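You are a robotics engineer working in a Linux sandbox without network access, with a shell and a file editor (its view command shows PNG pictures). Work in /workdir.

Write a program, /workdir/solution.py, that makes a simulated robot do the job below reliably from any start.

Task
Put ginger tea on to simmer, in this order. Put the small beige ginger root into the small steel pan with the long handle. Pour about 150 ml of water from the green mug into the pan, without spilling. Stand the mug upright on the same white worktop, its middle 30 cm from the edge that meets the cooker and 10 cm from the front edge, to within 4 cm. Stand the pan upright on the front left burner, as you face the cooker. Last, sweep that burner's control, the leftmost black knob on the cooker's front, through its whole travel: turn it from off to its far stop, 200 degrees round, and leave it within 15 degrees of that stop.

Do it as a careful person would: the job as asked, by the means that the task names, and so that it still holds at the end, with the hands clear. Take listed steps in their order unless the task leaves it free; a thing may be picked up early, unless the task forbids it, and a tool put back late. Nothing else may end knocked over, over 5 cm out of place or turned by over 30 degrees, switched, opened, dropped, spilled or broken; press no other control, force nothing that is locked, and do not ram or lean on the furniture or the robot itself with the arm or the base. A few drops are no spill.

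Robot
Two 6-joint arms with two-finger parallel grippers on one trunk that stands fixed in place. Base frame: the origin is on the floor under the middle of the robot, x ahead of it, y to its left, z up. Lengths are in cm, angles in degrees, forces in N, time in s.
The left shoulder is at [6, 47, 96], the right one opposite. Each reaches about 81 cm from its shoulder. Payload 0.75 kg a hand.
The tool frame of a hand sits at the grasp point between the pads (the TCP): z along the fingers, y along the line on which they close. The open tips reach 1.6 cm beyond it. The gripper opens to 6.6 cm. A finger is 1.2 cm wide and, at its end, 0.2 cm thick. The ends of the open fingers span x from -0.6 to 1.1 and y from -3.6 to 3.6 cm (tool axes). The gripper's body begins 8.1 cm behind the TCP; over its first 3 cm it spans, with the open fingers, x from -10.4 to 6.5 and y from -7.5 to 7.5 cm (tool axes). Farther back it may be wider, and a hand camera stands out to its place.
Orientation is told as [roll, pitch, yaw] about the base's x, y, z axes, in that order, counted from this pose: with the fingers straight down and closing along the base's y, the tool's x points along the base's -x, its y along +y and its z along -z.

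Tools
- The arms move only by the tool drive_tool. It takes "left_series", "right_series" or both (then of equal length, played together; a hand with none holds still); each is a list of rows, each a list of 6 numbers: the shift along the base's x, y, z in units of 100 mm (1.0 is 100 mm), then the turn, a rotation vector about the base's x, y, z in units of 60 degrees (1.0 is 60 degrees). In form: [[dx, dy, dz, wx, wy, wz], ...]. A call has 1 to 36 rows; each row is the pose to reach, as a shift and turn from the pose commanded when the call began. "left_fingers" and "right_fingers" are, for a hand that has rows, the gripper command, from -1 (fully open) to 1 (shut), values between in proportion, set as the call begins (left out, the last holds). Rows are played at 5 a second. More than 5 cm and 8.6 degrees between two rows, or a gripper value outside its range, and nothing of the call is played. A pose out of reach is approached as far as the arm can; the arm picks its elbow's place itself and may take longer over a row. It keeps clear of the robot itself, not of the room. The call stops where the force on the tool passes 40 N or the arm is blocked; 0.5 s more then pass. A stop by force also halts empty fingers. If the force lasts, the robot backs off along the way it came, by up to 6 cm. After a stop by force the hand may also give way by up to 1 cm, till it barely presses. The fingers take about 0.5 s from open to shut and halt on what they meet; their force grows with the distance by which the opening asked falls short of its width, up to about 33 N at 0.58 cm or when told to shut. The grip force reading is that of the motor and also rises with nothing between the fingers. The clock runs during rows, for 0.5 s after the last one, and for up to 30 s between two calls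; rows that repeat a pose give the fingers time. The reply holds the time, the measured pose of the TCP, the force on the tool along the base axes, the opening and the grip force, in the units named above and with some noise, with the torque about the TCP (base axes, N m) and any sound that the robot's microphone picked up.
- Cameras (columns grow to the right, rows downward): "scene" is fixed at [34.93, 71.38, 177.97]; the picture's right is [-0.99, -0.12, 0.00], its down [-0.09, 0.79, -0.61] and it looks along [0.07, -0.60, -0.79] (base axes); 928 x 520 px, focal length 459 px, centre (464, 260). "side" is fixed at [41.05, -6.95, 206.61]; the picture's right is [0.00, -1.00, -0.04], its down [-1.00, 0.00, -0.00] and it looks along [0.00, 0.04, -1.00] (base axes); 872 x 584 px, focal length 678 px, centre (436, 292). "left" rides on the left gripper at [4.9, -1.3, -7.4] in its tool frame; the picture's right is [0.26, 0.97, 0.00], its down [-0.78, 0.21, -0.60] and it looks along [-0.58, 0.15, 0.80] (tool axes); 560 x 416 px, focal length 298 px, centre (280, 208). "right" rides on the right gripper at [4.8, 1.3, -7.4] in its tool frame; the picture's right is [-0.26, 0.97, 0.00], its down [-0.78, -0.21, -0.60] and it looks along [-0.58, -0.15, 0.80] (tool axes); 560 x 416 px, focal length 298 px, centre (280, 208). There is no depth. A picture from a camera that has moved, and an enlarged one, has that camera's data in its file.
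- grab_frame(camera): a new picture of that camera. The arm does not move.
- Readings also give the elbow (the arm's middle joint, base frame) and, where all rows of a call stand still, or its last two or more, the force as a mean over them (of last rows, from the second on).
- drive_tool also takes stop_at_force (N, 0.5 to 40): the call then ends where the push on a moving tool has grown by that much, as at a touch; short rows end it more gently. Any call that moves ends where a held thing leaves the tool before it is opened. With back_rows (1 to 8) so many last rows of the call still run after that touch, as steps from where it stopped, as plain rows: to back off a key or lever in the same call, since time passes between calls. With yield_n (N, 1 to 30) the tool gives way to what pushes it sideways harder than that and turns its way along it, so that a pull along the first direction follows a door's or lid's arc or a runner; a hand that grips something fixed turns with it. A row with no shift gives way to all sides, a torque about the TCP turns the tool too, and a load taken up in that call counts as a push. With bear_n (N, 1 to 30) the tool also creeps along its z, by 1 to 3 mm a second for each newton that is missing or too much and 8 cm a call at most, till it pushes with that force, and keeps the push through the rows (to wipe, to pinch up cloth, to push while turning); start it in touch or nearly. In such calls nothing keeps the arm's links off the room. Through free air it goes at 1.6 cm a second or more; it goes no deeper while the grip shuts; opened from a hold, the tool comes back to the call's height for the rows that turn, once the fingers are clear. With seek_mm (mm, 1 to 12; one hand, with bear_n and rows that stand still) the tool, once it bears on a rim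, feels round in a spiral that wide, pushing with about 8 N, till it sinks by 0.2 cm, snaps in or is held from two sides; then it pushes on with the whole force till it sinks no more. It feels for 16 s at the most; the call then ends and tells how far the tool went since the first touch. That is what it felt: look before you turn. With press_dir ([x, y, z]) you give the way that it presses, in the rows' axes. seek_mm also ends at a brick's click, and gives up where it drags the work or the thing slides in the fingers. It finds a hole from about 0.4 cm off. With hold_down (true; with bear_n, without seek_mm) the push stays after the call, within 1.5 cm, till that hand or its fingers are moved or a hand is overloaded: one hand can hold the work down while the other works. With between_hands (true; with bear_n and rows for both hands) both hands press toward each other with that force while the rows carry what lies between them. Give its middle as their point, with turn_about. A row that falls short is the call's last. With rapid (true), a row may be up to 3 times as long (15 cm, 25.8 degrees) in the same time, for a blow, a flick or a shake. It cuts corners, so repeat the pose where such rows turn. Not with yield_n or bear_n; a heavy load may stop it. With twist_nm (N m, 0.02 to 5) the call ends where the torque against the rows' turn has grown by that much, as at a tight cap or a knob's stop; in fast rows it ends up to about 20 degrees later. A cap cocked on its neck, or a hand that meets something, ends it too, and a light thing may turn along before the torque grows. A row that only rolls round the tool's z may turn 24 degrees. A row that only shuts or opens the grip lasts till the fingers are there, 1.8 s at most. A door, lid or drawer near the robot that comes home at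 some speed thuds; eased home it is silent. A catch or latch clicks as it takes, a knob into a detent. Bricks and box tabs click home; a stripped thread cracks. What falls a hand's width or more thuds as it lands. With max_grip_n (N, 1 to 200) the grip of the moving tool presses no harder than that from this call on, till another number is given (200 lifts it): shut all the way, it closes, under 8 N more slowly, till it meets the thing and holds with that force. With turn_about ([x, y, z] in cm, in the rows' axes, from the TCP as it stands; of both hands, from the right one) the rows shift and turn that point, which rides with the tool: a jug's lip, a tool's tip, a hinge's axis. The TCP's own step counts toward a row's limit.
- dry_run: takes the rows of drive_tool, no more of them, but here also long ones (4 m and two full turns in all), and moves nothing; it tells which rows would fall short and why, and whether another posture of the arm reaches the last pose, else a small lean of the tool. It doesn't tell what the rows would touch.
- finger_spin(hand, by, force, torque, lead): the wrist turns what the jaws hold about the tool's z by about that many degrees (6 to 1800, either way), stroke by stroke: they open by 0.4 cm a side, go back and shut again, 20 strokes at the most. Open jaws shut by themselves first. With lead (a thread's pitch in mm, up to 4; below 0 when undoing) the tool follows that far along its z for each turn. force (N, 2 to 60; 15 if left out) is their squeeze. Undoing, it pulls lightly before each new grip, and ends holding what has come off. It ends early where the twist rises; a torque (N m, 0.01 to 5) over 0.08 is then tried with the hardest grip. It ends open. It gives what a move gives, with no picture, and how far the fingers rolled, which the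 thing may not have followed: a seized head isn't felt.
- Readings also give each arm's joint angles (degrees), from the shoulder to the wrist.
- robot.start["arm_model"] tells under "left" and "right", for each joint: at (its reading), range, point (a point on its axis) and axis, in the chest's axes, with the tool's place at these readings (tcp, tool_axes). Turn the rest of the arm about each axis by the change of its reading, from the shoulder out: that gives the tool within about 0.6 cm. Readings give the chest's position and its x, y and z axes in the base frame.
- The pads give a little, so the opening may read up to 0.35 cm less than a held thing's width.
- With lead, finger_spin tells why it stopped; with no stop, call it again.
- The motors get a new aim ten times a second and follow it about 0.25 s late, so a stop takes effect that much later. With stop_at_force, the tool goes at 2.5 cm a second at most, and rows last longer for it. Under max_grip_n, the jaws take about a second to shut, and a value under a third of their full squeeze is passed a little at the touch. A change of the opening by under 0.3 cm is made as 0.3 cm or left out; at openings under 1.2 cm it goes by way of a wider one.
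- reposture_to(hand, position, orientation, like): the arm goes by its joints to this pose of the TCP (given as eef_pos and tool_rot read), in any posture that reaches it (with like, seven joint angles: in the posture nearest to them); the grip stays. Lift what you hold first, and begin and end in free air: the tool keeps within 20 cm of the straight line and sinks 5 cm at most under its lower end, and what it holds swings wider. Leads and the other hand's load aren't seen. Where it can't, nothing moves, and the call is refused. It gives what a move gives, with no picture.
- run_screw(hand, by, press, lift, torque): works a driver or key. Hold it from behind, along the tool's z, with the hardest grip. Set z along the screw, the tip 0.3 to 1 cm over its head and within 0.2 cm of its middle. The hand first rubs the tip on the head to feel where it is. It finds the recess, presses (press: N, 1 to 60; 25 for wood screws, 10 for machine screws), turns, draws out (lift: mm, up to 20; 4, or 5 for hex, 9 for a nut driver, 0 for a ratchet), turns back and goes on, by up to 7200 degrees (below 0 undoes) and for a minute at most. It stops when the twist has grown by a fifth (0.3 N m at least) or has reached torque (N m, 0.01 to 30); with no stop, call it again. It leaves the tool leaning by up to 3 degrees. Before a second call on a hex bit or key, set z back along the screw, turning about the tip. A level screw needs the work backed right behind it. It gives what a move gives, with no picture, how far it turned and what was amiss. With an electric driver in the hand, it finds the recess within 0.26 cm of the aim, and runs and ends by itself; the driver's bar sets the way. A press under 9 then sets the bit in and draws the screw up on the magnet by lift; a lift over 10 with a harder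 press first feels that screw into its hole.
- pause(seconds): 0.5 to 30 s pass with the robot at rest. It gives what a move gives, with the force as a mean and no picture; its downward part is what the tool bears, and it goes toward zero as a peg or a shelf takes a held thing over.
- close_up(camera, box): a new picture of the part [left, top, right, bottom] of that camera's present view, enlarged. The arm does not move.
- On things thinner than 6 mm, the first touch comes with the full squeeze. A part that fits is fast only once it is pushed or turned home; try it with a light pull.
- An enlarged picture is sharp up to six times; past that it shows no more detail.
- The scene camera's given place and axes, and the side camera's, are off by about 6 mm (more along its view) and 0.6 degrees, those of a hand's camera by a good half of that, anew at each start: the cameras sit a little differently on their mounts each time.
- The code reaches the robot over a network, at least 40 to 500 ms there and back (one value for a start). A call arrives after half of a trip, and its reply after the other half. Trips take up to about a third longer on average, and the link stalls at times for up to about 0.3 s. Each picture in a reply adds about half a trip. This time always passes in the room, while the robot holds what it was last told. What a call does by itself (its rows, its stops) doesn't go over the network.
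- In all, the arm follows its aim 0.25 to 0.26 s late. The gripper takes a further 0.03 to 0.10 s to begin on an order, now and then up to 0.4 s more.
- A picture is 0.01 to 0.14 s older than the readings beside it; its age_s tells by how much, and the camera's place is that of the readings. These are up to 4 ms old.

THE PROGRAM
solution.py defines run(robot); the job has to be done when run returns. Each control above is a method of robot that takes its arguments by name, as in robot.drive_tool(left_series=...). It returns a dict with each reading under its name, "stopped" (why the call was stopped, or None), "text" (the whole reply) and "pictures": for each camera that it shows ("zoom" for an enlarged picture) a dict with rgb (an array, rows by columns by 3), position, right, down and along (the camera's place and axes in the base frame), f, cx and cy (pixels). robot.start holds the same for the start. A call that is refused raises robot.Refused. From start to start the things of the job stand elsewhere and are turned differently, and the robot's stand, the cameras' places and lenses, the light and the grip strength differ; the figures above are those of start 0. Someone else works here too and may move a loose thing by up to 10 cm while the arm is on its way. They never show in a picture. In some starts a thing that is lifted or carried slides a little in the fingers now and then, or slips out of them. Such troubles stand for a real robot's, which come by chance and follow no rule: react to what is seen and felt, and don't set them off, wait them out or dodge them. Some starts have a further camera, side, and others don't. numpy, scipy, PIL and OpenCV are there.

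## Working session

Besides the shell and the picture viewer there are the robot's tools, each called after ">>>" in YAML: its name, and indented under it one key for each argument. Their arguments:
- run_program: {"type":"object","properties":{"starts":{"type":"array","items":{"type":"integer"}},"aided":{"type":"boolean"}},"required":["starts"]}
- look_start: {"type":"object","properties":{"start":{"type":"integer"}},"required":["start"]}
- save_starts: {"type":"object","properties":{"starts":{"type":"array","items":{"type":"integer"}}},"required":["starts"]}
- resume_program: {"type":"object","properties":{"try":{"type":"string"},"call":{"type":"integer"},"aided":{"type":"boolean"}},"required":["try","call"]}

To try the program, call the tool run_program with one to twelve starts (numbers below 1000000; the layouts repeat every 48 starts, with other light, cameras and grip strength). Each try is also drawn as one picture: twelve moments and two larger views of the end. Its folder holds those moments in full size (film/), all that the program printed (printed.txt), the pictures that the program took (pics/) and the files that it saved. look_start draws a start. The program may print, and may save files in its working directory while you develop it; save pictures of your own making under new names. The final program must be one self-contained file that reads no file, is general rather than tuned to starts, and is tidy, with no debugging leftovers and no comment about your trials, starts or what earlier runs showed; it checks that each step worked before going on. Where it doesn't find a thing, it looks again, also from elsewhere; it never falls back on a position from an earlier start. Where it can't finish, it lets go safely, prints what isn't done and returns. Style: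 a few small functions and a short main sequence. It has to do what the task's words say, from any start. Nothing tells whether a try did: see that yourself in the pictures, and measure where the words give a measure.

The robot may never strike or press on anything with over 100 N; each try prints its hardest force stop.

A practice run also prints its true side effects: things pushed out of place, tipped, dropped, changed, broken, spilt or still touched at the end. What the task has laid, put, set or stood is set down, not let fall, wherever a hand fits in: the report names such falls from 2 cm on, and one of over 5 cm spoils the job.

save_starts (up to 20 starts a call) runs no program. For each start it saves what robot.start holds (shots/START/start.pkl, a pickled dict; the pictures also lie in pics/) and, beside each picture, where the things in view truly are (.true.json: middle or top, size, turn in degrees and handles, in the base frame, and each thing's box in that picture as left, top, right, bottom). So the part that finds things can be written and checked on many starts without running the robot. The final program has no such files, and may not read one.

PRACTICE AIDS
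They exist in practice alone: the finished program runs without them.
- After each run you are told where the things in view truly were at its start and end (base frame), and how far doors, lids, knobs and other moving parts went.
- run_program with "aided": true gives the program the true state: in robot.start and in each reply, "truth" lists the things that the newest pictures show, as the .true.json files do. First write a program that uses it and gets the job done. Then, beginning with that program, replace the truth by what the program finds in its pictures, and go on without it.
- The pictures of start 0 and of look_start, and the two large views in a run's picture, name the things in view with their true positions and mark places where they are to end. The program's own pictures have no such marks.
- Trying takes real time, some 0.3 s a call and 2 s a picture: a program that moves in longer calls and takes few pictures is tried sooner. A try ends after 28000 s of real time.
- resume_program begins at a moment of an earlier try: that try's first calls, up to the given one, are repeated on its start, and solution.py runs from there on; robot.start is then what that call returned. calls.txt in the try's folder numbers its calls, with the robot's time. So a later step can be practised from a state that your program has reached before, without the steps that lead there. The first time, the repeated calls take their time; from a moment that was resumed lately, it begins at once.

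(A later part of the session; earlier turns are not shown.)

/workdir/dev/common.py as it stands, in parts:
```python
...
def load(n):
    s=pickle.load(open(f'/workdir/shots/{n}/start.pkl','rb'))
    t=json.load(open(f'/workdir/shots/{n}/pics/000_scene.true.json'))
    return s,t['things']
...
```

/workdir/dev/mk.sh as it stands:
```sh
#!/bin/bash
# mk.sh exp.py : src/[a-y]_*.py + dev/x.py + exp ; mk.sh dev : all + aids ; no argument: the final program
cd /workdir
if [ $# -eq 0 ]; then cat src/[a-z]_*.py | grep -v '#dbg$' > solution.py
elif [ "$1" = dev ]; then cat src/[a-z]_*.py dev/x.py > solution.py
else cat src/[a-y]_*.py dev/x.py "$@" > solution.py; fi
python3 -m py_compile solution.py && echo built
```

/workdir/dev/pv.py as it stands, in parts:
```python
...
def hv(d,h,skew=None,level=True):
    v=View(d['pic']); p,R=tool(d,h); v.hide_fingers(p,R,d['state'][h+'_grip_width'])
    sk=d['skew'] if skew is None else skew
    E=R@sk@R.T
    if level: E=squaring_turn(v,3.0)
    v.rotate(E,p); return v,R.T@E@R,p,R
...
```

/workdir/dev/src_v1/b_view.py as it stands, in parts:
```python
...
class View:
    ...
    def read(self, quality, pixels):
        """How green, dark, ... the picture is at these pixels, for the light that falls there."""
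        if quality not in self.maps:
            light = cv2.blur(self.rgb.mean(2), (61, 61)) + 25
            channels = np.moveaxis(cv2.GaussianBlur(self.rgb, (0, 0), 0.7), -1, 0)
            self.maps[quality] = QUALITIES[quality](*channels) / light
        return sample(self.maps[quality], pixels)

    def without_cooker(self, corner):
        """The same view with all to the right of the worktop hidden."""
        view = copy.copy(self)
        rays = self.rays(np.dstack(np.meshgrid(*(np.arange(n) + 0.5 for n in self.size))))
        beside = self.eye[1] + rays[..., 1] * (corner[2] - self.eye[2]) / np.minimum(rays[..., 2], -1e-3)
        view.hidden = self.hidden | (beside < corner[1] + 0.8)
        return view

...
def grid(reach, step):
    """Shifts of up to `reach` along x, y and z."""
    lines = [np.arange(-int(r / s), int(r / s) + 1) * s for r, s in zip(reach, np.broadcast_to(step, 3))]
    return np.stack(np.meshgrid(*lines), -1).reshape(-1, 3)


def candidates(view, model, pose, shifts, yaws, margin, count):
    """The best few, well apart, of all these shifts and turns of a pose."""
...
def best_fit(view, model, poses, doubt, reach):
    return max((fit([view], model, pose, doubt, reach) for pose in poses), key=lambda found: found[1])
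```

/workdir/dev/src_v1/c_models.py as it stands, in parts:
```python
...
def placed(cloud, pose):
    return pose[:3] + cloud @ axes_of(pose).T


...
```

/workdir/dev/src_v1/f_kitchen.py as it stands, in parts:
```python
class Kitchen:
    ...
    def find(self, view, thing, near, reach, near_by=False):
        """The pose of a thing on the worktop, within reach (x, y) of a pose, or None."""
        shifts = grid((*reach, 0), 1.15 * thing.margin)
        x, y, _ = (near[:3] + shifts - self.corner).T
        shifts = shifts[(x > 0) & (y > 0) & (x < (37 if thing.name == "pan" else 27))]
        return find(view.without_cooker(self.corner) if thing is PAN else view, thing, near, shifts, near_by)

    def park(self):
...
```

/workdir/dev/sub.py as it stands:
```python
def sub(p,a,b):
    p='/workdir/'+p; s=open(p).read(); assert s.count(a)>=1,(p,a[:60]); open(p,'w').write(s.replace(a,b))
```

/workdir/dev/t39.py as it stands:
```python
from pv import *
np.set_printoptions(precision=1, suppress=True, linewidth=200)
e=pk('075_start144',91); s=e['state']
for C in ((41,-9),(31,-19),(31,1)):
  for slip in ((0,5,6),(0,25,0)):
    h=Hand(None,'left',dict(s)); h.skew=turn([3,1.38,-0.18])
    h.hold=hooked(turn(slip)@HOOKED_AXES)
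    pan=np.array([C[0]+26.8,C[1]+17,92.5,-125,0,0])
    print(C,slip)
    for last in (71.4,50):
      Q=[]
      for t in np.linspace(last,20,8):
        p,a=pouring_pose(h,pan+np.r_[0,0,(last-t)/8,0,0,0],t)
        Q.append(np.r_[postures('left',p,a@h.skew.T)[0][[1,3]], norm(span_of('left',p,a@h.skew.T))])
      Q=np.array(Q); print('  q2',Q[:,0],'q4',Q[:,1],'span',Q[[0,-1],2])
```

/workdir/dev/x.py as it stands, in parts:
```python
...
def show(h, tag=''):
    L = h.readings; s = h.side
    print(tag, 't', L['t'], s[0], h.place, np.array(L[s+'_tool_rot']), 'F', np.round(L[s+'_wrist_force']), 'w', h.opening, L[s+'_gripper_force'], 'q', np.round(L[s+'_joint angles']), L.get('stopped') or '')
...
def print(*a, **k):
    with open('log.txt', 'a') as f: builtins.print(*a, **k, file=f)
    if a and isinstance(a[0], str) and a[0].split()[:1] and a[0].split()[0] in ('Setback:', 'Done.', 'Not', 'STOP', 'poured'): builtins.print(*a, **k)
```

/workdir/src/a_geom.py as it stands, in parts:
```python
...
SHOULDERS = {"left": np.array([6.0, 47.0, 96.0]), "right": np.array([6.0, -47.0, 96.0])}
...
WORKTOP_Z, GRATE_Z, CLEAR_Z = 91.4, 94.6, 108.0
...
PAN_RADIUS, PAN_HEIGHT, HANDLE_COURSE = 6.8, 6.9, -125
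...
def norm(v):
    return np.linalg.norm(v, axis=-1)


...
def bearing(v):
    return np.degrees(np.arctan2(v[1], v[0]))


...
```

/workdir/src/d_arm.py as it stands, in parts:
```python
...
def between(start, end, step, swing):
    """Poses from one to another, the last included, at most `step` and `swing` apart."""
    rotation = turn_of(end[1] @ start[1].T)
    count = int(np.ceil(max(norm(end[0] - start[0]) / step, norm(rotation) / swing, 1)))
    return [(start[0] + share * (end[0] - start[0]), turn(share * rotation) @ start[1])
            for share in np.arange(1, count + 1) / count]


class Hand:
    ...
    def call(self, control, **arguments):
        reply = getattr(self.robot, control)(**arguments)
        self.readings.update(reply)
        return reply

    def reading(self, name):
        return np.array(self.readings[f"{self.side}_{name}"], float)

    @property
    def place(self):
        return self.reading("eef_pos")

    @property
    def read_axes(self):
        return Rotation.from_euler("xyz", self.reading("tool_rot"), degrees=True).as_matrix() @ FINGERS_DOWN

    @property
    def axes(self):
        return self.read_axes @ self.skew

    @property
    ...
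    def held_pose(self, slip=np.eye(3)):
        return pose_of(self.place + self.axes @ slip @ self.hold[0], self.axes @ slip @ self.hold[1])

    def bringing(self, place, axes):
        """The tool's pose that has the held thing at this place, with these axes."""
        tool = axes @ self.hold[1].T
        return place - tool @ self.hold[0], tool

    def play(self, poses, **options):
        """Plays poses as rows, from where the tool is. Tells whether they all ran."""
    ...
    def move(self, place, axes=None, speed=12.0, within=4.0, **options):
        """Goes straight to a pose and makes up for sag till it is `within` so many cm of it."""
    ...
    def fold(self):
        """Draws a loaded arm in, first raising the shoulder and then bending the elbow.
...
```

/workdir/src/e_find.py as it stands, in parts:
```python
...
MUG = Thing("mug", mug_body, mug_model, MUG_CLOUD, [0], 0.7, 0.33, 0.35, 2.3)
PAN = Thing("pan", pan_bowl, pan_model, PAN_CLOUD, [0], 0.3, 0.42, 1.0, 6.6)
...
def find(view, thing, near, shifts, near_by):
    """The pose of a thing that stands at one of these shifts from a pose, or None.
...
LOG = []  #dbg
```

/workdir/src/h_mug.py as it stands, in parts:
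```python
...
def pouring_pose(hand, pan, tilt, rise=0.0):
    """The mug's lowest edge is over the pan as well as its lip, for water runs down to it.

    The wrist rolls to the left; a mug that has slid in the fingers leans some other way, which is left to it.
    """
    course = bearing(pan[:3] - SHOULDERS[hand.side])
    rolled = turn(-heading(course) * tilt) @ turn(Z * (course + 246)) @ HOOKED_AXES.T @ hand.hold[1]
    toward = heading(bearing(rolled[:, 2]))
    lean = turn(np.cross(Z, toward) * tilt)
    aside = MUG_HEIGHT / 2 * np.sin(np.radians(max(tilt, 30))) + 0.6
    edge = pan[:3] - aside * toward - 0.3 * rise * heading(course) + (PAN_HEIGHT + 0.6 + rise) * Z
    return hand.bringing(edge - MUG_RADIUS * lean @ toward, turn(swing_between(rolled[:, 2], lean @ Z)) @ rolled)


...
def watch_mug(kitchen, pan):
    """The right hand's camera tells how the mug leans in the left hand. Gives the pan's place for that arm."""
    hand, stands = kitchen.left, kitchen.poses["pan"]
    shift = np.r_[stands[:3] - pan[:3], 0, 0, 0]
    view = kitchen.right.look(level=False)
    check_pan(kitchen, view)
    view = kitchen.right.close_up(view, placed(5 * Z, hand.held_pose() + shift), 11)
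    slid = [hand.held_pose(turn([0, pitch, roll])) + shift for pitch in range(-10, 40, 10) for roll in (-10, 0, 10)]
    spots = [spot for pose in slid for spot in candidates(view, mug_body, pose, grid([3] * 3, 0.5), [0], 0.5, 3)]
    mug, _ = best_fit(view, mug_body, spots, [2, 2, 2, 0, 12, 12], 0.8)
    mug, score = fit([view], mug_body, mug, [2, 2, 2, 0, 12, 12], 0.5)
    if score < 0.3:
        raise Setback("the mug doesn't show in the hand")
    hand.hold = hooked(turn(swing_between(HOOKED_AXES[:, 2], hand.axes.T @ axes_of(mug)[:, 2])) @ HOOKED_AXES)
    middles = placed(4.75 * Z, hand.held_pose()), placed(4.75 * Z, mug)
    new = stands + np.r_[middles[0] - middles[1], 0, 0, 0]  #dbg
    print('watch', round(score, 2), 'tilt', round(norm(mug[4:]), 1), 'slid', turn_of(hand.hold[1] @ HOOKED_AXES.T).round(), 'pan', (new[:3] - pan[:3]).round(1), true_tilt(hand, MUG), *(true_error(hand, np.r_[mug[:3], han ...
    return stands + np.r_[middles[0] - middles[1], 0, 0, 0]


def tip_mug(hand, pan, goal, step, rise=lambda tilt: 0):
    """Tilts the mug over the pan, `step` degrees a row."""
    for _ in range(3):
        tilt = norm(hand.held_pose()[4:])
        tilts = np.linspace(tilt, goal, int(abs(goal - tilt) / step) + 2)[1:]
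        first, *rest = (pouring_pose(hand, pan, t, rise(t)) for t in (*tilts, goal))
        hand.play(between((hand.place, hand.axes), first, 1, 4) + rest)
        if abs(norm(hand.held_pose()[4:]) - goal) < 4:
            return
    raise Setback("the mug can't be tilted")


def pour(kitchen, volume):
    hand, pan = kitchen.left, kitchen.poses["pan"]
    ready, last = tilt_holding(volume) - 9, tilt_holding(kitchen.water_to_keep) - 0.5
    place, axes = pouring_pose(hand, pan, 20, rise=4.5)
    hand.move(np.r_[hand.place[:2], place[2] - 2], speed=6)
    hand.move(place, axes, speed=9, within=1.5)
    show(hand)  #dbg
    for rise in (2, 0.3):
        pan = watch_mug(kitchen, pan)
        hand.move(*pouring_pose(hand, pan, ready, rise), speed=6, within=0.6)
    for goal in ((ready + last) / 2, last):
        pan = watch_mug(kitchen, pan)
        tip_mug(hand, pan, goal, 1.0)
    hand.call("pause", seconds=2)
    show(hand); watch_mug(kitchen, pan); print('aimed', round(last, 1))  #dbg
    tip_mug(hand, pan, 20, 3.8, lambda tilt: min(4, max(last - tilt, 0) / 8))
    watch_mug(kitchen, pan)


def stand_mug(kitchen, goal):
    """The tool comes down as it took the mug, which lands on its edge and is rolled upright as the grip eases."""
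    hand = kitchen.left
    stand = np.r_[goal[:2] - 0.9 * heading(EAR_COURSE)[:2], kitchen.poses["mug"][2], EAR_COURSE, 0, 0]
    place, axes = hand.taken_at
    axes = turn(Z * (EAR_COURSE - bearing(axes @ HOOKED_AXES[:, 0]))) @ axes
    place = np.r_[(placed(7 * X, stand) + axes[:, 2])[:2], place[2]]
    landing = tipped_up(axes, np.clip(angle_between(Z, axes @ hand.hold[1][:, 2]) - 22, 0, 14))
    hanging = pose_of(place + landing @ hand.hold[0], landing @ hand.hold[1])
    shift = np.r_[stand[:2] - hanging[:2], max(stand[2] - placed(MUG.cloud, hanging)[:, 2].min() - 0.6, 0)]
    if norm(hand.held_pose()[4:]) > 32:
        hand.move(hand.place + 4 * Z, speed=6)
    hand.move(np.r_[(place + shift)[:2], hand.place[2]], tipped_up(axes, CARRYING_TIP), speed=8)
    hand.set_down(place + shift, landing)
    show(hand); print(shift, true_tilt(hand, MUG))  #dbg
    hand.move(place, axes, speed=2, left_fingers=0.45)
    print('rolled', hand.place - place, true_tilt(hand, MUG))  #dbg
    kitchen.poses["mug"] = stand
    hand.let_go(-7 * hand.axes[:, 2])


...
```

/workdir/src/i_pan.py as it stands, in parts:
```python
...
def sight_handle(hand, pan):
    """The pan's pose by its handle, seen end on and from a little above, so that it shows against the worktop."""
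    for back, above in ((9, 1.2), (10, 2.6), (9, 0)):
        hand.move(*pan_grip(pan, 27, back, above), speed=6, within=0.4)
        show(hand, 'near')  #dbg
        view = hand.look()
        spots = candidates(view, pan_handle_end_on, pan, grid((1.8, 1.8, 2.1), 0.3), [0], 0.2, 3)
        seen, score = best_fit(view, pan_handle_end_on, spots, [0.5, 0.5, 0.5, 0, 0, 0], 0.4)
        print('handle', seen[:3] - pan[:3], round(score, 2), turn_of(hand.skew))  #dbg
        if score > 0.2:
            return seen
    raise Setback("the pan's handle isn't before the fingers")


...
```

```bash
cd /workdir/dev; cat > t42.py <<'EOF'
from pv import *
import time,sys
np.set_printoptions(precision=1, suppress=True, linewidth=200)
C=pickle.load(open('/tmp/pc.pkl','rb'))
def kfind(view,near,corner,zr):
    shifts=grid((11,11,zr),(0.345,0.345,1))
    x,y,_=(near[:3]+shifts-corner).T
    shifts=shifts[(x>0)&(y>0)&(x<37)]
    find(view.without_cooker(corner),PAN,near,shifts,True); return LOG[-1][1:]
for c in C:
    v,sk,p,R=hv(c['views'][0],'right'); near=np.r_[c['before'],0,0]
    t=time.time(); a,sa=kfind(v,near,c['corner'],3); t=time.time()-t
    w,sk,p,R=hv(c['near'],'right')
    spots=candidates(w,pan_handle_end_on,a,grid((1.8,1.8,2.1),0.3),[0],0.2,3)
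    seen,score=best_fit(w,pan_handle_end_on,spots,[0.5,0.5,0.5,0,0,0],0.4)
    print(c['name'],'old',c['ins'][0][0],c['ins'][0][1],'new',a[:4],round(sa,2),'t',round(t,1),'handle',seen[:3]-a[:3],round(score,2))
EOF
python3 t42.py
```

```text
049_start59 old [  56.9   17.6   91.9 -125.4] 0.61 new [  56.8   17.5   92.  -125.3] 0.62 t 1.9 handle [ 0.1 -0.8  0.1] 0.39
049_start60 old [  55.9   17.6   91.8 -125.1] 0.55 new [  56.1   17.7   91.8 -125.2] 0.55 t 1.8 handle [-1.4 -0.4  0.5] 0.51
049_start68 old [  62.1   17.6   91.7 -125.5] 0.56 new [  61.9   17.4   91.8 -125.5] 0.56 t 1.2 handle [-1.4 -0.5 -0.2] 0.49
049_start73 old [  66.2    7.2   91.8 -125.4] 0.61 new [  66.3    7.4   91.7 -125.5] 0.61 t 1.2 handle [-1.1 -0.   0.4] 0.43
049_start78 old [  66.     7.5   92.4 -126.2] 0.55 new [  66.1    7.5   92.4 -126.2] 0.55 t 1.4 handle [-1.  -0.7 -0.5] 0.51
049_start79 old [  61.    22.6   91.5 -124.9] 0.45 new [  61.2   22.6   91.4 -125.5] 0.46 t 1.3 handle [-0.1 -0.3  0.4] 0.29
049_start84 old [  66.4    7.8   91.6 -125.4] 0.52 new [  66.4    7.8   91.6 -125.4] 0.52 t 1.7 handle [-0.9 -0.4  0.3] 0.41
049_start85 old [  60.3   12.9   92.  -119.1] 0.5 new [  60.3   12.9   92.  -119.1] 0.5 t 1.6 handle [-0.9 -0.8  0.2] 0.45
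049_start87 old [  60.6   22.6   91.9 -121.9] 0.45 new [  60.7   22.8   91.8 -122. ] 0.48 t 1.3 handle [-0.6 -1.   0.7] 0.4
049_start92 old [  60.3   18.1   91.8 -119.2] 0.52 new [  60.4   18.1   91.7 -119.5] 0.53 t 1.7 handle [-0.5 -0.8  0.6] 0.38
049_start93 old [  55.1    8.3   91.4 -120. ] 0.59 new [  55.1    8.3   91.4 -120. ] 0.59 t 1.6 handle [-1.  -0.2  0.8] 0.4
058_start102 old [  56.2   -2.4   90.7 -128.2] 0.55 new [  56.2   -2.4   90.7 -128.3] 0.55 t 1.4 handle [-1.4  0.3  1.3] 0.37
058_start104 old [  66.3    7.6   92.2 -125.4] 0.67 new [  66.3    7.6   92.2 -125.4] 0.67 t 1.5 handle [-0.8 -0.9 -0. ] 0.41
058_start109 old [  56.4   17.5   92.  -125.3] 0.59 new [  56.4   17.5   92.  -125.3] 0.59 t 1.6 handle [-0.9 -0.9 -0.3] 0.52
058_start114 old [  56.4   16.9   91.2 -125.4] 0.62 new [  56.4   16.9   91.2 -125.4] 0.62 t 1.4 handle [-1.6  0.5  0.5] 0.36
058_start116 old [  60.5   18.4   91.1 -118.2] 0.54 new [  60.5   18.4   91.1 -118.3] 0.54 t 1.6 handle [-1.3 -0.4  0.5] 0.46
058_start119 old [  56.5   22.8   91.5 -125.1] 0.54 new [  56.7   23.    91.4 -124.7] 0.55 t 1.9 handle [-0.8 -0.6  0.3] 0.46
058_start121 old [  66.5    8.2   91.5 -125.3] 0.47 new [  66.6    8.4   91.5 -125.3] 0.46 t 1.4 handle [-0.9 -0.8  0.5] 0.33
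058_start133 old [  60.5   13.3   91.8 -117.9] 0.55 new [  60.5   13.3   91.9 -117.9] 0.55 t 1.8 handle [-0.8 -1.1  0.3] 0.37
058_start135 old [  61.4   23.    91.7 -124.8] 0.45 new [  61.5   23.    91.7 -124.9] 0.47 t 2.0 handle [-0.9 -1.1  0.8] 0.36
058_start139 old [  56.4   12.8   91.6 -124.2] 0.53 new [  56.3   12.7   91.6 -124.2] 0.53 t 2.0 handle [-0.5 -0.5  0.3] 0.39
058_start143 old [  56.6   18.4   91.3 -125.3] 0.59 new [  56.6   18.4   91.3 -125.3] 0.59 t 1.6 handle [-1.5 -0.3 -0.2] 0.52
058_start98 old [  61.     2.4   91.9 -126.3] 0.6 new [  61.     2.4   91.9 -126.3] 0.6 t 1.4 handle [-0.9 -0.3  0.3] 0.42
067_start144 old [  66.3    6.7   92.  -126.2] 0.62 new [  66.2    6.6   92.1 -126.1] 0.63 t 1.3 handle [-0.7  0.2  0.3] 0.45
067_start145 old [  55.8    7.5   91.2 -123.4] 0.54 new [  55.8    7.4   91.2 -123.4] 0.54 t 1.3 handle [1.6 0.9 1.5] 0.38
067_start147 old [  60.5   22.4   91.5 -122.6] 0.48 new [  60.5   22.4   91.5 -122.6] 0.48 t 1.2 handle [-0.3 -0.   0.4] 0.38
067_start166 old [  64.4   11.7   91.7 -126. ] 0.54 new [  64.6   11.9   91.6 -126.1] 0.55 t 1.7 handle [-0.9 -1.8 -0.1] 0.53
075_start144 old [  66.3    4.2   91.9 -164. ] 0.51 new [  66.3    4.2   91.9 -164. ] 0.51 t 1.9 handle [-1.   0.7  0.3] 0.57
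075_start145 old [  56.2    7.4   90.9 -127.7] 0.51 new [  56.2    7.4   90.9 -127.8] 0.5 t 2.0 handle [0.5 0.4 2.2] 0.4
075_start146 old [  60.4    2.1   92.1 -122.2] 0.64 new [  60.4    2.1   92.1 -122.2] 0.64 t 1.6 handle [-0.3  0.2  0.2] 0.45
075_start147 old [  60.5   22.3   91.4 -124. ] 0.45 new [  60.4   22.2   91.5 -124. ] 0.46 t 1.4 handle [-0.9 -0.3  0.8] 0.44
075_start150 old [  57.9    4.4   89.4 -155.5] 0.33 new [  56.3   -1.7   91.3 -122.8] 0.52 t 1.6 handle [-0.9 -0.3  0.3] 0.37
075_start169 old [  66.5    8.    91.3 -125.5] 0.56 new [  66.5    8.    91.3 -125.5] 0.56 t 1.5 handle [-0.9 -0.2  0.6] 0.51
```

```bash
cd /workdir/dev; sed -i 's/np.linspace(last,20,8)/np.linspace(last,33,8)/; s/(last-t)\/8/(last-t)\/6/; s/((0,5,6),(0,25,0))/((0,0,-5),(0,5,6),(0,15,0),(0,25,0),(0,35,10))/; s/((41,-9),(31,-19),(31,1))/((41,-9),)/' t39.py; python3 t39.py
```

```text
(41, -9) (0, 0, -5)
  q2 [43.3 42.1 41.1 40.3 39.6 39.1 38.7 38.5] q4 [63.5 62.4 61.  59.5 57.8 56.  54.1 52.1] span [54.4 56.8]
  q2 [41.3 40.9 40.5 40.2 39.9 39.6 39.4 39.1] q4 [62.  61.4 60.9 60.3 59.7 59.  58.4 57.8] span [54.8 55.7]
(41, -9) (0, 5, 6)
  q2 [43.7 42.6 41.6 40.8 40.  39.5 39.  38.6] q4 [64.9 63.9 62.8 61.5 60.  58.5 56.8 55.1] span [54.1 56.2]
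  q2 [42.  41.6 41.3 40.9 40.6 40.3 40.  39.7] q4 [63.6 63.1 62.7 62.2 61.6 61.1 60.5 60. ] span [54.4 55.2]
(41, -9) (0, 15, 0)
  q2 [43.6 42.4 41.2 40.1 39.1 38.1 37.2 36.2] q4 [63.3 62.6 61.6 60.6 59.6 58.6 57.6 56.9] span [54.4 55.8]
  q2 [40.9 40.4 39.9 39.3 38.8 38.3 37.7 37.1] q4 [63.5 63.2 63.  62.7 62.5 62.3 62.2 62.1] span [54.4 54.7]
(41, -9) (0, 25, 0)
  q2 [43.4 42.1 40.8 39.5 38.4 37.2 35.9 34.5] q4 [62.4 61.9 61.2 60.5 59.9 59.4 59.2 59.6] span [54.7 55.3]
  q2 [40.1 39.5 38.9 38.3 37.6 37.  36.3 35.6] q4 [63.9 63.8 63.8 63.8 63.9 64.  64.2 64.6] span [54.3 54.2]
(41, -9) (0, 35, 10)
  q2 [41.6 40.3 39.  37.7 36.4 35.  33.6 32.2] q4 [62.4 61.9 61.3 60.7 60.4 60.5 61.3 63. ] span [54.7 54.5]
  q2 [37.9 37.3 36.6 35.9 35.2 34.5 33.9 33.4] q4 [64.7 64.9 65.1 65.4 65.8 66.4 67.1 67.9] span [54.1 53.3]
```

```bash
cd /workdir/dev
cat > ed.py <<'EOF'
from sub import sub
sub('src/h_mug.py','''def tip_mug(hand, pan, goal, step, rise=lambda tilt: 0):
    """Tilts the mug over the pan, `step` degrees a row."""
    for _ in range(3):
        tilt = norm(hand.held_pose()[4:])
        tilts = np.linspace(tilt, goal, int(abs(goal - tilt) / step) + 2)[1:]
        first, *rest = (pouring_pose(hand, pan, t, rise(t)) for t in (*tilts, goal))
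        hand.play(between((hand.place, hand.axes), first, 1, 4) + rest)
        if abs(norm(hand.held_pose()[4:]) - goal) < 4:
            return
''','''def tip_mug(hand, pan, goal, step):
    """Tilts the mug over the pan, `step` degrees a row. Going back it rises, so that the elbow needn't bend."""
    start = hand.held_tilt
    for _ in range(3):
        tilts = np.linspace(hand.held_tilt, goal, int(abs(goal - hand.held_tilt) / step) + 2)[1:]
        first, *rest = (pouring_pose(hand, pan[:3] + max(start - t, 0) / 6 * Z, t) for t in (*tilts, goal))
        hand.play(between((hand.place, hand.axes), first, 1, 4) + rest)
        if abs(hand.held_tilt - goal) < 4:
            return
''')
sub('src/h_mug.py','''    for rise in (2, 0.3):
        pan = watch_mug(kitchen, pan)
        hand.move(*pouring_pose(hand, pan, ready, rise), speed=6, within=0.6)
    for goal in ((ready + last) / 2, last):
        pan = watch_mug(kitchen, pan)
        tip_mug(hand, pan, goal, 1.0)
    hand.call("pause", seconds=2)
    show(hand); watch_mug(kitchen, pan); print('aimed', round(last, 1))  #dbg
    tip_mug(hand, pan, 20, 3.8, lambda tilt: min(4, max(last - tilt, 0) / 8))
    watch_mug(kitchen, pan)
''','''    try:
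        for rise in (2, 0.3):
            pan = watch_mug(kitchen, pan)
            hand.move(*pouring_pose(hand, pan, ready, rise), speed=6, within=0.6)
        for goal in ((ready + last) / 2, last):
            pan = watch_mug(kitchen, pan)
            tip_mug(hand, pan, goal, 1.0)
        hand.call("pause", seconds=2)
        show(hand); watch_mug(kitchen, pan); print('aimed', round(last, 1))  #dbg
    finally:
        if hand.load and hand.held_tilt > 40:
            tip_mug(hand, pan, 33, 3.8)
            show(hand, 'back')  #dbg
    watch_mug(kitchen, pan)
''')
sub('src/h_mug.py','''    if norm(hand.held_pose()[4:]) > 32:
        hand.move(hand.place + 4 * Z, speed=6)
''','''    lowest = placed(MUG.cloud, hand.held_pose())[:, 2].min()
    hand.move(hand.place + max(WORKTOP_Z + PAN_HEIGHT + 4 - lowest, 0) * Z, speed=6, within=2)
    if norm(hand.span) > 53:
        hand.fold()
''')
sub('src/d_arm.py','''    def bringing(self''','''    @property
    def held_tilt(self):
        return norm(self.held_pose()[4:])

    def bringing(self''')
sub('src/f_kitchen.py','''        """The pose of a thing on the worktop, within reach (x, y) of a pose, or None."""
        shifts = grid((*reach, 0), 1.15 * thing.margin)
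''','''        """The pose of a thing on the worktop, within reach (x, y) of a pose, or None.

        The right hand sees the pan at a flat angle, where the arm's error in height matters much.
        """
        shifts = grid((*reach, 3 * (near_by and thing is PAN)), (1.15 * thing.margin, 1.15 * thing.margin, 1))
''')
sub('src/i_pan.py','grid((1.8, 1.8, 2.1), 0.3)','grid((1.8, 1.8, 2.8), 0.3)')
sub('src/i_pan.py','if score > 0.2:','if score > 0.24:')
EOF
python3 ed.py; cd ..; dev/mk.sh; python3 dev/lint.py; dev/mk.sh dev
```

```text
built
1367 lines
built
```

```bash
cd /workdir/dev; python3 - <<'EOF'
import re,glob,numpy as np
np.set_printoptions(precision=1, suppress=True, linewidth=200)
num=lambda s: np.array([float(x) for x in s.split()])
R=[]
for d in sorted(sum((glob.glob(f'/workdir/runs/{r}_start*') for r in ('049','058','067','074','075')),[])):
    log=open(d+'/log.txt').read()
    if 'watch' not in log: continue
    a,b=log.split('watch',1)
    P=re.findall(r'inspect pan \[([^\]]*)\]',a)
    if len(P)<2: continue
    right,left=num(P[-1]),num(P[-2])
    W=re.findall(r' pan \[([^\]]*)\]',b)[:2]
    fin=right[:3]+sum(num(w) for w in W)
    M=re.findall(r'near \[([^\]]*)\]',a); mug=num(M[-1]); hov=num(re.findall(r'water \[([^\]]*)\]',a)[-2])
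    R.append(np.r_[fin-right[:3],fin-left[:3],fin-left[:3]-(mug[:3]-hov[:3]),fin[2]-91.4])
    print(d[14:],R[-1])
R=np.array(R); print(R.mean(0),R.std(0),abs(R-R.mean(0)).max(0),sep='\n')
EOF
```

```text
Traceback (most recent call last):
  File "<stdin>", line 14, in <module>
IndexError: list index out of range
```

```bash
cd /workdir/dev; python3 - <<'EOF'
import re,glob,numpy as np
np.set_printoptions(precision=1, suppress=True, linewidth=200)
num=lambda s: np.array([float(x) for x in s.split()])
R=[]
for d in sorted(sum((glob.glob(f'/workdir/runs/{r}_start*') for r in ('058','067','075')),[])):
    log=open(d+'/log.txt').read()
    if 'watch' not in log: continue
    a,b=log.split('watch',1)
    P=re.findall(r'inspect pan \[([^\]]*)\]',a)
    if len(P)<2: continue
    right,left=num(P[-1]),num(P[-2])
    W=re.findall(r' pan \[([^\]]*)\]',b)[:2]
    fin=right[:3]+sum(num(w) for w in W)
    M=re.findall(r'near \[([^\]]*)\]',a); mug=num(M[-1]); hov=num(re.findall(r'water \[([^\]]*)\]',a)[-2])
    R.append(np.r_[fin-right[:3],fin-left[:3],fin-left[:3]-(mug[:3]-hov[:3]),fin[2]-91.4])
    print(d[14:],R[-1])
R=np.array(R); print(R.mean(0),R.std(0),abs(R-R.mean(0)).max(0),sep='\n')
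EOF
```

```text
058_start102 [ 3.  -0.1  1.6  2.9 -1.1 -0.   0.9 -1.4 -1.6  0.7]
058_start104 [-1.2 -4.1 -2.1 -0.7 -3.7 -1.7  1.5 -3.8 -0.3 -1. ]
058_start109 [ 1.3 -0.8 -0.5  1.4 -0.9 -0.7  0.8 -1.2 -0.9  0.2]
058_start114 [ 1.6 -0.4 -0.1  2.1 -0.2 -1.5  0.4 -1.2 -1.  -0.3]
058_start116 [ 0.3 -2.8 -0.3  1.  -2.5 -1.3  0.8 -2.5 -0.4 -0.5]
058_start119 [-1.  -4.  -1.1 -0.9 -3.7 -1.9  0.9 -3.4 -0.5 -1.2]
058_start121 [ 1.2 -1.8  0.2  1.1 -1.8 -0.9  1.3 -2.2 -1.4 -0.4]
058_start133 [ 1.  -0.6 -0.5  1.4 -0.9 -0.6  0.9 -1.  -1.5 -0. ]
058_start135 [ 0.3 -1.  -1.3  0.6 -1.5 -1.6  0.6 -1.5 -1.3 -0.5]
058_start139 [ 1.3 -1.2  0.   1.6 -1.9 -1.   0.8 -2.1 -0.8  0.1]
058_start143 [ 1.9 -1.6  0.5  2.4 -0.4 -0.5  1.4 -1.1 -0.4  0.2]
058_start98 [ 1.9 -0.4  0.6  2.4 -1.4  0.9  1.5 -1.6 -1.   1. ]
067_start144 [ 1.7 -0.4 -0.3  2.  -0.4 -0.1  1.4 -1.2 -0.9  0.4]
067_start145 [-1.5 -2.4 -0.7 -1.8 -2.3 -0.9 -2.  -2.5  0.9 -0.9]
067_start147 [ 1.3 -1.   0.2  1.9 -2.2 -1.   1.2 -2.7 -0.5  0.3]
067_start166 [ 1.3 -1.  -0.3  1.5 -1.8  0.   0.9 -1.3 -0.9  0.1]
075_start144 [ 1.2  0.4 -0.6  1.6  0.5 -0.   1.  -0.4 -0.9  0.6]
075_start145 [-2.2 -1.1 -1.1 -1.3 -2.5 -2.7 -0.8 -2.6 -1.2 -1.3]
075_start146 [ 1.5  0.7 -0.1  1.2 -0.4  0.3  0.3  0.1 -1.6  0.6]
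075_start147 [ 0.4 -0.3 -0.1  1.4 -1.3 -0.9  0.8 -1.7 -0.4 -0. ]
075_start150 [ 2.3  1.   2.2  1.9  0.1 -0.1  0.2  0.2 -1.9  0.3]
075_start169 [ 0.3 -1.2 -0.3  1.1 -1.6 -0.7  0.2 -1.5 -0.8 -0.5]
[ 0.8 -1.1 -0.2  1.1 -1.4 -0.8  0.7 -1.7 -0.9 -0.1]
[1.3 1.3 0.9 1.2 1.1 0.8 0.8 1.  0.6 0.6]
[3.  3.  2.4 2.9 2.3 1.9 2.6 2.1 1.8 1.2]
```

```bash
cd /workdir/dev; cat > ed.py <<'EOF'
from sub import sub
sub('src/h_mug.py','''    course = bearing(pan[:3] - SHOULDERS[hand.side])
    rolled''','''    course = bearing(pan - SHOULDERS[hand.side])
    rolled''')
sub('src/h_mug.py','edge = pan[:3] - aside','edge = pan - aside')
sub('src/h_mug.py','shift = np.r_[stands[:3] - pan[:3], 0, 0, 0]','shift = np.r_[stands[:3] - pan, 0, 0, 0]')
sub('src/h_mug.py','grid([3] * 3, 0.5), [0], 0.5, 3)]','grid((4, 4, 3), 0.57), [0], 0.5, 3)]')
sub('src/h_mug.py','    return stands + np.r_[middles[0] - middles[1], 0, 0, 0]','    return stands[:3] + middles[0] - middles[1]')
sub('src/h_mug.py','pouring_pose(hand, pan[:3] + max','pouring_pose(hand, pan + max')
sub('src/h_mug.py','''    hand, pan = kitchen.left, kitchen.poses["pan"]
    ready''','''    hand, pan = kitchen.left, np.r_[kitchen.poses["pan"][:2], WORKTOP_Z]
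    ready''')
EOF
python3 ed.py; cd ..; dev/mk.sh; python3 dev/lint.py; dev/mk.sh dev; grep -n "pan\[" src/h_mug.py | cut -c1-120
```

```text
built
1367 lines
built
111:    print('watch', round(score, 2), 'tilt', round(norm(mug[4:]), 1), 'slid', turn_of(hand.hold[1] @ HOOKED_AXES.T).r
```

>>> run_program:
  starts: [144,150,145,166,2,23]
  aided: true

```text
start 144: the program ran to its end; ended at 429 s after 245 calls; force stops 3, the hardest at 40 N; side effects: none; picture: runs/076_start144/film.png
truly, at the start (base frame, cm): ginger root middle [43.6, 0.8, 92.4], turned -80.0 degrees; milk pan middle [61.9, 1.8, 96.3], turned -125.0 degrees; mug middle [48.5, 12.9, 96.1], turned 150.0 degrees; left worktop top [54.0, 23.0, 91.4], turned -90.0 degrees; front left ring top [56.5, -26.5, 94.6], turned -90.0 degrees; front left knob middle [36.8, -22.9, 85.3], turned to 0.0 degrees (shut 0.0, open 200.0); back left knob middle [36.8, -34.0, 85.3], turned to 0.0 degrees (shut 0.0, open 200.0); burner cap middle [56.5, -26.5, 92.7], turned -90.0 degrees
truly, at the end (base frame, cm): ginger root middle [62.2, -25.8, 96.2], turned -74.0 degrees; milk pan middle [52.6, -32.1, 99.5], turned -131.0 degrees; mug middle [50.5, 21.6, 96.1], turned 158.0 degrees; left worktop top [54.0, 23.0, 91.4], turned -90.0 degrees; front left ring top [56.5, -26.5, 94.6], turned -90.0 degrees; front left knob middle [36.8, -22.9, 85.3], turned to 200.0 degrees (shut 0.0, open 200.0); back right knob middle [36.8, -60.0, 85.3], turned to 0.0 degrees (shut 0.0, open 200.0); back left knob middle [36.8, -34.0, 85.3], turned to 0.0 degrees (shut 0.0, open 200.0); front right knob middle [36.8, -71.1, 85.3], turned to 0.0 degrees (shut 0.0, open 200.0); burner cap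 middle [56.5, -67.5, 92.7], turned -90.0 degrees; burner cap middle [56.5, -26.5, 92.7], turned -90.0 degrees
truly, parts that move: front left knob turns from 0 (shut) to 200 (open) degrees: 0 at the start, 0 to 200 on the way, 200 at the end; back left knob turns from 0 (shut) to 200 (open) degrees: 0 at the start, 0 to 0 on the way, 0 at the end; back right knob turns from 0 (shut) to 200 (open) degrees: 0 at the start, 0 to 0 on the way, 0 at the end; front right knob turns from 0 (shut) to 200 (open) degrees: 0 at the start, 0 to 0 on the way, 0 at the end; utensil drawer slides from 0 (shut) to 400 (open) mm: 0 at the start, 0 to 0 on the way, 0 at the end; oven door turns from 0 (shut) to 88 (open) degrees: -0 at the start, -0 to -0 on the way, -0 at the end
STOP stopped in row 4 (left hand): the force on the tool passed its limit at 40 
STOP stopped in row 4 (left hand): the force on the tool passed its limit at 40 
STOP stopped in row 8 (left hand): the force on the tool passed its limit at 40 
poured 149.1274762750906
Done.

start 150: the program ran to its end; ended at 382 s after 243 calls; force stops 0; side effects: ginger root was let fall 3 cm into its place; picture: runs/076_start150/film.png
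truly, at the start (base frame, cm): ginger root middle [34.6, -10.2, 92.4], turned 92.0 degrees; milk pan middle [51.9, -8.1, 96.3], turned -125.0 degrees; mug middle [38.4, 2.9, 96.1], turned 150.0 degrees; left worktop top [44.0, 13.0, 91.4], turned -90.0 degrees; front left ring top [46.5, -36.5, 94.6], turned -90.0 degrees; front left knob middle [26.8, -32.9, 85.3], turned to 0.0 degrees (shut 0.0, open 200.0); burner cap middle [46.5, -36.5, 92.7], turned -90.0 degrees; pink gerbera middle [71.2, -11.4, 115.6], turned -90.0 degrees; back left knob middle [26.8, -44.0, 85.3], turned to 0.0 degrees (shut 0.0, open 200.0); pink gerbera middle [71.4, -6.2, 115.3], turned -90.0 degrees
truly, at the end (base frame, cm): ginger root middle [45.3, -36.3, 96.1], turned 132.0 degrees; milk pan middle [41.6, -42.6, 99.5], turned -124.0 degrees; mug middle [40.5, 11.4, 96.1], turned 155.0 degrees; left worktop top [44.0, 13.0, 91.4], turned -90.0 degrees; front left ring top [46.5, -36.5, 94.6], turned -90.0 degrees; front left knob middle [26.8, -32.9, 85.3], turned to 199.8 degrees (shut 0.0, open 200.0); back left knob middle [26.8, -44.0, 85.3], turned to 0.0 degrees (shut 0.0, open 200.0); burner cap middle [46.5, -36.5, 92.7], turned -90.0 degrees; left hob grate middle [58.2, -39.3, 92.7], turned -90.0 degrees; back right knob middle [26.8, -70.0, 85.3], turned to 0.0 degrees (shut 0.0, open 200.0); burner cap middle [46.5, -77.5, 92.7], turned -90.0 degrees
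truly, parts that move: front left knob turns from 0 (shut) to 200 (open) degrees: 0 at the start, 0 to 200 on the way, 199.8 at the end; back left knob turns from 0 (shut) to 200 (open) degrees: 0 at the start, 0 to 0 on the way, 0 at the end; back right knob turns from 0 (shut) to 200 (open) degrees: 0 at the start, 0 to 0 on the way, 0 at the end; utensil drawer slides from 0 (shut) to 400 (open) mm: 0 at the start, 0 to 0 on the way, 0 at the end; front right knob turns from 0 (shut) to 200 (open) degrees: 0 at the start, 0 to 0 on the way, 0 at the end; oven door turns from 0 (shut) to 88 (open) degrees: -0 at the start, -0 to -0 on the way, -0 at the end
poured 140.46846152363372
Done.

start 145: the program ran to its end; ended at 407 s after 231 calls; force stops 2, the hardest at 40 N; side effects: none; picture: runs/076_start145/film.png
truly, at the start (base frame, cm): ginger root middle [33.5, -2.9, 92.4], turned 70.0 degrees; milk pan middle [51.9, 1.9, 96.3], turned -125.0 degrees; mug middle [38.4, 12.9, 96.1], turned 150.0 degrees; left worktop top [44.0, 23.0, 91.4], turned -90.0 degrees; front left ring top [46.5, -26.5, 94.6], turned -90.0 degrees; front left knob middle [26.8, -22.9, 85.3], turned to 0.0 degrees (shut 0.0, open 200.0); back right knob middle [26.8, -60.0, 85.3], turned to 0.0 degrees (shut 0.0, open 200.0); back left knob middle [26.8, -34.0, 85.3], turned to 0.0 degrees (shut 0.0, open 200.0); burner cap middle [46.5, -67.5, 92.7], turned -90.0 degrees; burner cap middle [46.5, -26.5, 92.7], turned -90.0 degrees; right hob grate middle [58.2, -64.6, 92.7], turned -90.0 degrees; front right knob middle [26.8, -71.1, 85.3], turned to 0.0 degrees (shut 0.0, open 200.0); left hob grate middle [58.2, -29.4, 92.7], turned -90.0 degrees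; orange middle [64.9, 29.8, 98.0], turned -54.0 degrees; orange middle [70.2, 35.9, 99.2], turned -110.0 degrees
truly, at the end (base frame, cm): ginger root middle [45.9, -23.7, 96.1], turned 148.0 degrees; milk pan middle [41.8, -31.0, 99.5], turned -117.0 degrees; mug middle [40.9, 21.5, 96.1], turned 155.0 degrees; left worktop top [44.0, 23.0, 91.4], turned -90.0 degrees; front left ring top [46.5, -26.5, 94.6], turned -90.0 degrees; front left knob middle [26.8, -22.9, 85.3], turned to 200.0 degrees (shut 0.0, open 200.0); back right knob middle [26.8, -60.0, 85.3], turned to 0.0 degrees (shut 0.0, open 200.0); back left knob middle [26.8, -34.0, 85.3], turned to 0.0 degrees (shut 0.0, open 200.0); burner cap middle [46.5, -67.5, 92.7], turned -90.0 degrees; burner cap middle [46.5, -26.5, 92.7], turned -90.0 degrees; front right knob middle [26.8, -71.1, 85.3], turned to 0.0 degrees (shut 0.0, open 200.0); right hob grate middle [58.2, -64.6, 92.7], turned -90.0 degrees; left hob grate middle [58.2, -29.3, 92.7], turned -90.0 degrees; orange middle [64.9, 29.8, 98.0], turned -54.0 degrees
truly, parts that move: front left knob turns from 0 (shut) to 200 (open) degrees: 0 at the start, 0 to 200 on the way, 200 at the end; back right knob turns from 0 (shut) to 200 (open) degrees: 0 at the start, 0 to 0 on the way, 0 at the end; back left knob turns from 0 (shut) to 200 (open) degrees: 0 at the start, 0 to 0 on the way, 0 at the end; front right knob turns from 0 (shut) to 200 (open) degrees: 0 at the start, 0 to 0 on the way, 0 at the end; utensil drawer slides from 0 (shut) to 400 (open) mm: 0 at the start, 0 to 0 on the way, 0 at the end; oven door turns from 0 (shut) to 88 (open) degrees: -0 at the start, -0 to -0 on the way, -0 at the end
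poured 137.5821232731481
STOP stopped in row 12 (right hand): the force on the tool passed its limit at 4
STOP stopped in row 1 (right hand): the force on the tool passed its limit at 40
Done.

start 166: the program ran to its end; ended at 441 s after 241 calls; force stops 0; side effects: none; picture: runs/076_start166/film.png
truly, at the start (base frame, cm): ginger root middle [43.7, 1.2, 92.4], turned -77.0 degrees; milk pan middle [61.9, 1.9, 96.3], turned -125.0 degrees; mug middle [48.4, 12.9, 96.1], turned 150.0 degrees; left worktop top [54.0, 23.0, 91.4], turned -90.0 degrees; front left ring top [56.5, -26.5, 94.6], turned -90.0 degrees; front left knob middle [36.8, -22.9, 85.3], turned to 0.0 degrees (shut 0.0, open 200.0); back right knob middle [36.8, -60.0, 85.3], turned to 0.0 degrees (shut 0.0, open 200.0); back left knob middle [36.8, -34.0, 85.3], turned to 0.0 degrees (shut 0.0, open 200.0); front right knob middle [36.8, -71.1, 85.3], turned to 0.0 degrees (shut 0.0, open 200.0); burner cap middle [56.5, -67.5, 92.7], turned -90.0 degrees; burner cap middle [56.5, -26.5, 92.7], turned -90.0 degrees
truly, at the end (base frame, cm): ginger root middle [56.4, -28.7, 96.1], turned -49.0 degrees; milk pan middle [51.4, -33.5, 99.5], turned -131.0 degrees; mug middle [50.5, 21.2, 96.1], turned 153.0 degrees; left worktop top [54.0, 23.0, 91.4], turned -90.0 degrees; front left ring top [56.5, -26.5, 94.6], turned -90.0 degrees; front left knob middle [36.8, -22.9, 85.3], turned to 198.6 degrees (shut 0.0, open 200.0); back right knob middle [36.8, -60.0, 85.3], turned to 0.0 degrees (shut 0.0, open 200.0); back left knob middle [36.8, -34.0, 85.3], turned to 0.0 degrees (shut 0.0, open 200.0); front right knob middle [36.8, -71.1, 85.3], turned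 to 0.0 degrees (shut 0.0, open 200.0); burner cap middle [56.5, -67.5, 92.7], turned -90.0 degrees; burner cap middle [56.5, -26.5, 92.7], turned -90.0 degrees
truly, parts that move: front left knob turns from 0 (shut) to 200 (open) degrees: 0 at the start, 0 to 200 on the way, 198.6 at the end; back right knob turns from 0 (shut) to 200 (open) degrees: 0 at the start, 0 to 0 on the way, 0 at the end; back left knob turns from 0 (shut) to 200 (open) degrees: 0 at the start, 0 to 0 on the way, 0 at the end; front right knob turns from 0 (shut) to 200 (open) degrees: 0 at the start, 0 to 0 on the way, 0 at the end; utensil drawer slides from 0 (shut) to 400 (open) mm: 0 at the start, 0 to 0 on the way, 0 at the end; oven door turns from 0 (shut) to 88 (open) degrees: -0 at the start, -0 to -0 on the way, -0 at the end
poured 151.0517017754144
STOP stopped in row 4 (right hand): the held thing left the tool; the commanded 
Done.

start 2: the program ran to its end; ended at 372 s after 238 calls; force stops 0; side effects: none; picture: runs/076_start2/film.png
truly, at the start (base frame, cm): ginger root middle [38.5, -6.6, 92.4], turned 97.0 degrees; milk pan middle [56.9, -3.2, 96.3], turned -125.0 degrees; mug middle [43.5, 7.9, 96.1], turned 150.0 degrees; left worktop top [49.0, 18.0, 91.4], turned -90.0 degrees; front left ring top [51.5, -31.5, 94.6], turned -90.0 degrees; front left knob middle [31.8, -27.9, 85.3], turned to 0.0 degrees (shut 0.0, open 200.0); burner cap middle [51.5, -31.5, 92.7], turned -90.0 degrees; back left knob middle [31.8, -39.0, 85.3], turned to 0.0 degrees (shut 0.0, open 200.0)
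truly, at the end (base frame, cm): ginger root middle [51.5, -30.7, 96.1], turned 150.0 degrees; milk pan middle [47.0, -37.2, 99.5], turned -125.0 degrees; mug middle [45.6, 15.8, 96.1], turned 158.0 degrees; left worktop top [49.0, 18.0, 91.4], turned -90.0 degrees; front left ring top [51.5, -31.5, 94.6], turned -90.0 degrees; front left knob middle [31.8, -27.9, 85.3], turned to 200.0 degrees (shut 0.0, open 200.0); back left knob middle [31.8, -39.0, 85.3], turned to 0.0 degrees (shut 0.0, open 200.0); back right knob middle [31.8, -65.0, 85.3], turned to 0.0 degrees (shut 0.0, open 200.0); burner cap middle [51.5, -31.5, 92.7], turned -90.0 degrees; burner cap middle [51.5, -72.5, 92.7], turned -90.0 degrees; front right knob middle [31.8, -76.1, 85.3], turned to 0.0 degrees (shut 0.0, open 200.0); left hob grate middle [63.1, -34.4, 92.7], turned -90.0 degrees
truly, parts that move: front left knob turns from 0 (shut) to 200 (open) degrees: 0 at the start, 0 to 200 on the way, 200 at the end; back left knob turns from 0 (shut) to 200 (open) degrees: 0 at the start, 0 to 0 on the way, 0 at the end; back right knob turns from 0 (shut) to 200 (open) degrees: 0 at the start, 0 to 0 on the way, 0 at the end; front right knob turns from 0 (shut) to 200 (open) degrees: 0 at the start, 0 to 0 on the way, 0 at the end; utensil drawer slides from 0 (shut) to 400 (open) mm: 0 at the start, 0 to 0 on the way, 0 at the end; oven door turns from 0 (shut) to 88 (open) degrees: -0 at the start, -0 to -0 on the way, -0 at the end
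poured 150.0895890252525
Done.

start 23: the program ran to its end; ended at 458 s after 243 calls; force stops 0; side effects: none; picture: runs/076_start23/film.png
truly, at the start (base frame, cm): ginger root middle [33.2, 16.6, 92.4], turned -69.0 degrees; milk pan middle [51.9, 16.9, 96.3], turned -125.0 degrees; mug middle [38.4, 27.9, 96.1], turned 150.0 degrees; left worktop top [44.0, 38.0, 91.4], turned -90.0 degrees; front left ring top [46.5, -11.5, 94.6], turned -90.0 degrees; front left knob middle [26.8, -7.9, 85.3], turned to 0.0 degrees (shut 0.0, open 200.0); burner cap middle [46.5, -52.5, 92.7], turned -90.0 degrees; back right knob middle [26.8, -45.0, 85.3], turned to 0.0 degrees (shut 0.0, open 200.0); front right knob middle [26.8, -56.1, 85.3], turned to 0.0 degrees (shut 0.0, open 200.0); right hob grate middle [58.2, -49.6, 92.7], turned -90.0 degrees; back left knob middle [26.8, -19.0, 85.3], turned to 0.0 degrees (shut 0.0, open 200.0); pink gerbera middle [71.2, 13.6, 115.6], turned -90.0 degrees; apple middle [65.5, 30.2, 97.5], turned -104.0 degrees; pink gerbera middle [71.4, 18.8, 115.3], turned -90.0 degrees; orange middle [64.9, 44.8, 98.0], turned -54.0 degrees
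truly, at the end (base frame, cm): ginger root middle [48.1, -11.6, 96.1], turned -34.0 degrees; milk pan middle [43.0, -18.0, 99.5], turned -129.0 degrees; mug middle [40.5, 35.3, 96.1], turned 168.0 degrees; left worktop top [44.0, 38.0, 91.4], turned -90.0 degrees; front left ring top [46.5, -11.5, 94.6], turned -90.0 degrees; front left knob middle [26.8, -7.9, 85.3], turned to 200.0 degrees (shut 0.0, open 200.0); burner cap middle [46.5, -52.5, 92.7], turned -90.0 degrees; back right knob middle [26.8, -45.0, 85.3], turned to 0.0 degrees (shut 0.0, open 200.0); front right knob middle [26.8, -56.1, 85.3], turned to 0.0 degrees (shut 0.0, open 200.0); right hob grate middle [58.2, -49.6, 92.7], turned -90.0 degrees; back left knob middle [26.8, -19.0, 85.3], turned to 0.0 degrees (shut 0.0, open 200.0); orange middle [64.9, 44.8, 98.0], turned -54.0 degrees
truly, parts that move: front left knob turns from 0 (shut) to 200 (open) degrees: 0 at the start, 0 to 200 on the way, 200 at the end; back right knob turns from 0 (shut) to 200 (open) degrees: 0 at the start, 0 to 0 on the way, 0 at the end; front right knob turns from 0 (shut) to 200 (open) degrees: 0 at the start, 0 to 0 on the way, 0 at the end; back left knob turns from 0 (shut) to 200 (open) degrees: 0 at the start, 0 to 0 on the way, 0 at the end; utensil drawer slides from 0 (shut) to 400 (open) mm: 0 at the start, 0 to 0 on the way, 0 at the end; oven door turns from 0 (shut) to 88 (open) degrees: -0 at the start, -0 to -0 on the way, -0 at the end
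poured 141.43057427379557
STOP stopped in row 3 (right hand): the held thing left the tool; the commanded 
STOP stopped in row 3 (right hand): the held thing left the tool; the commanded 
Done.
```

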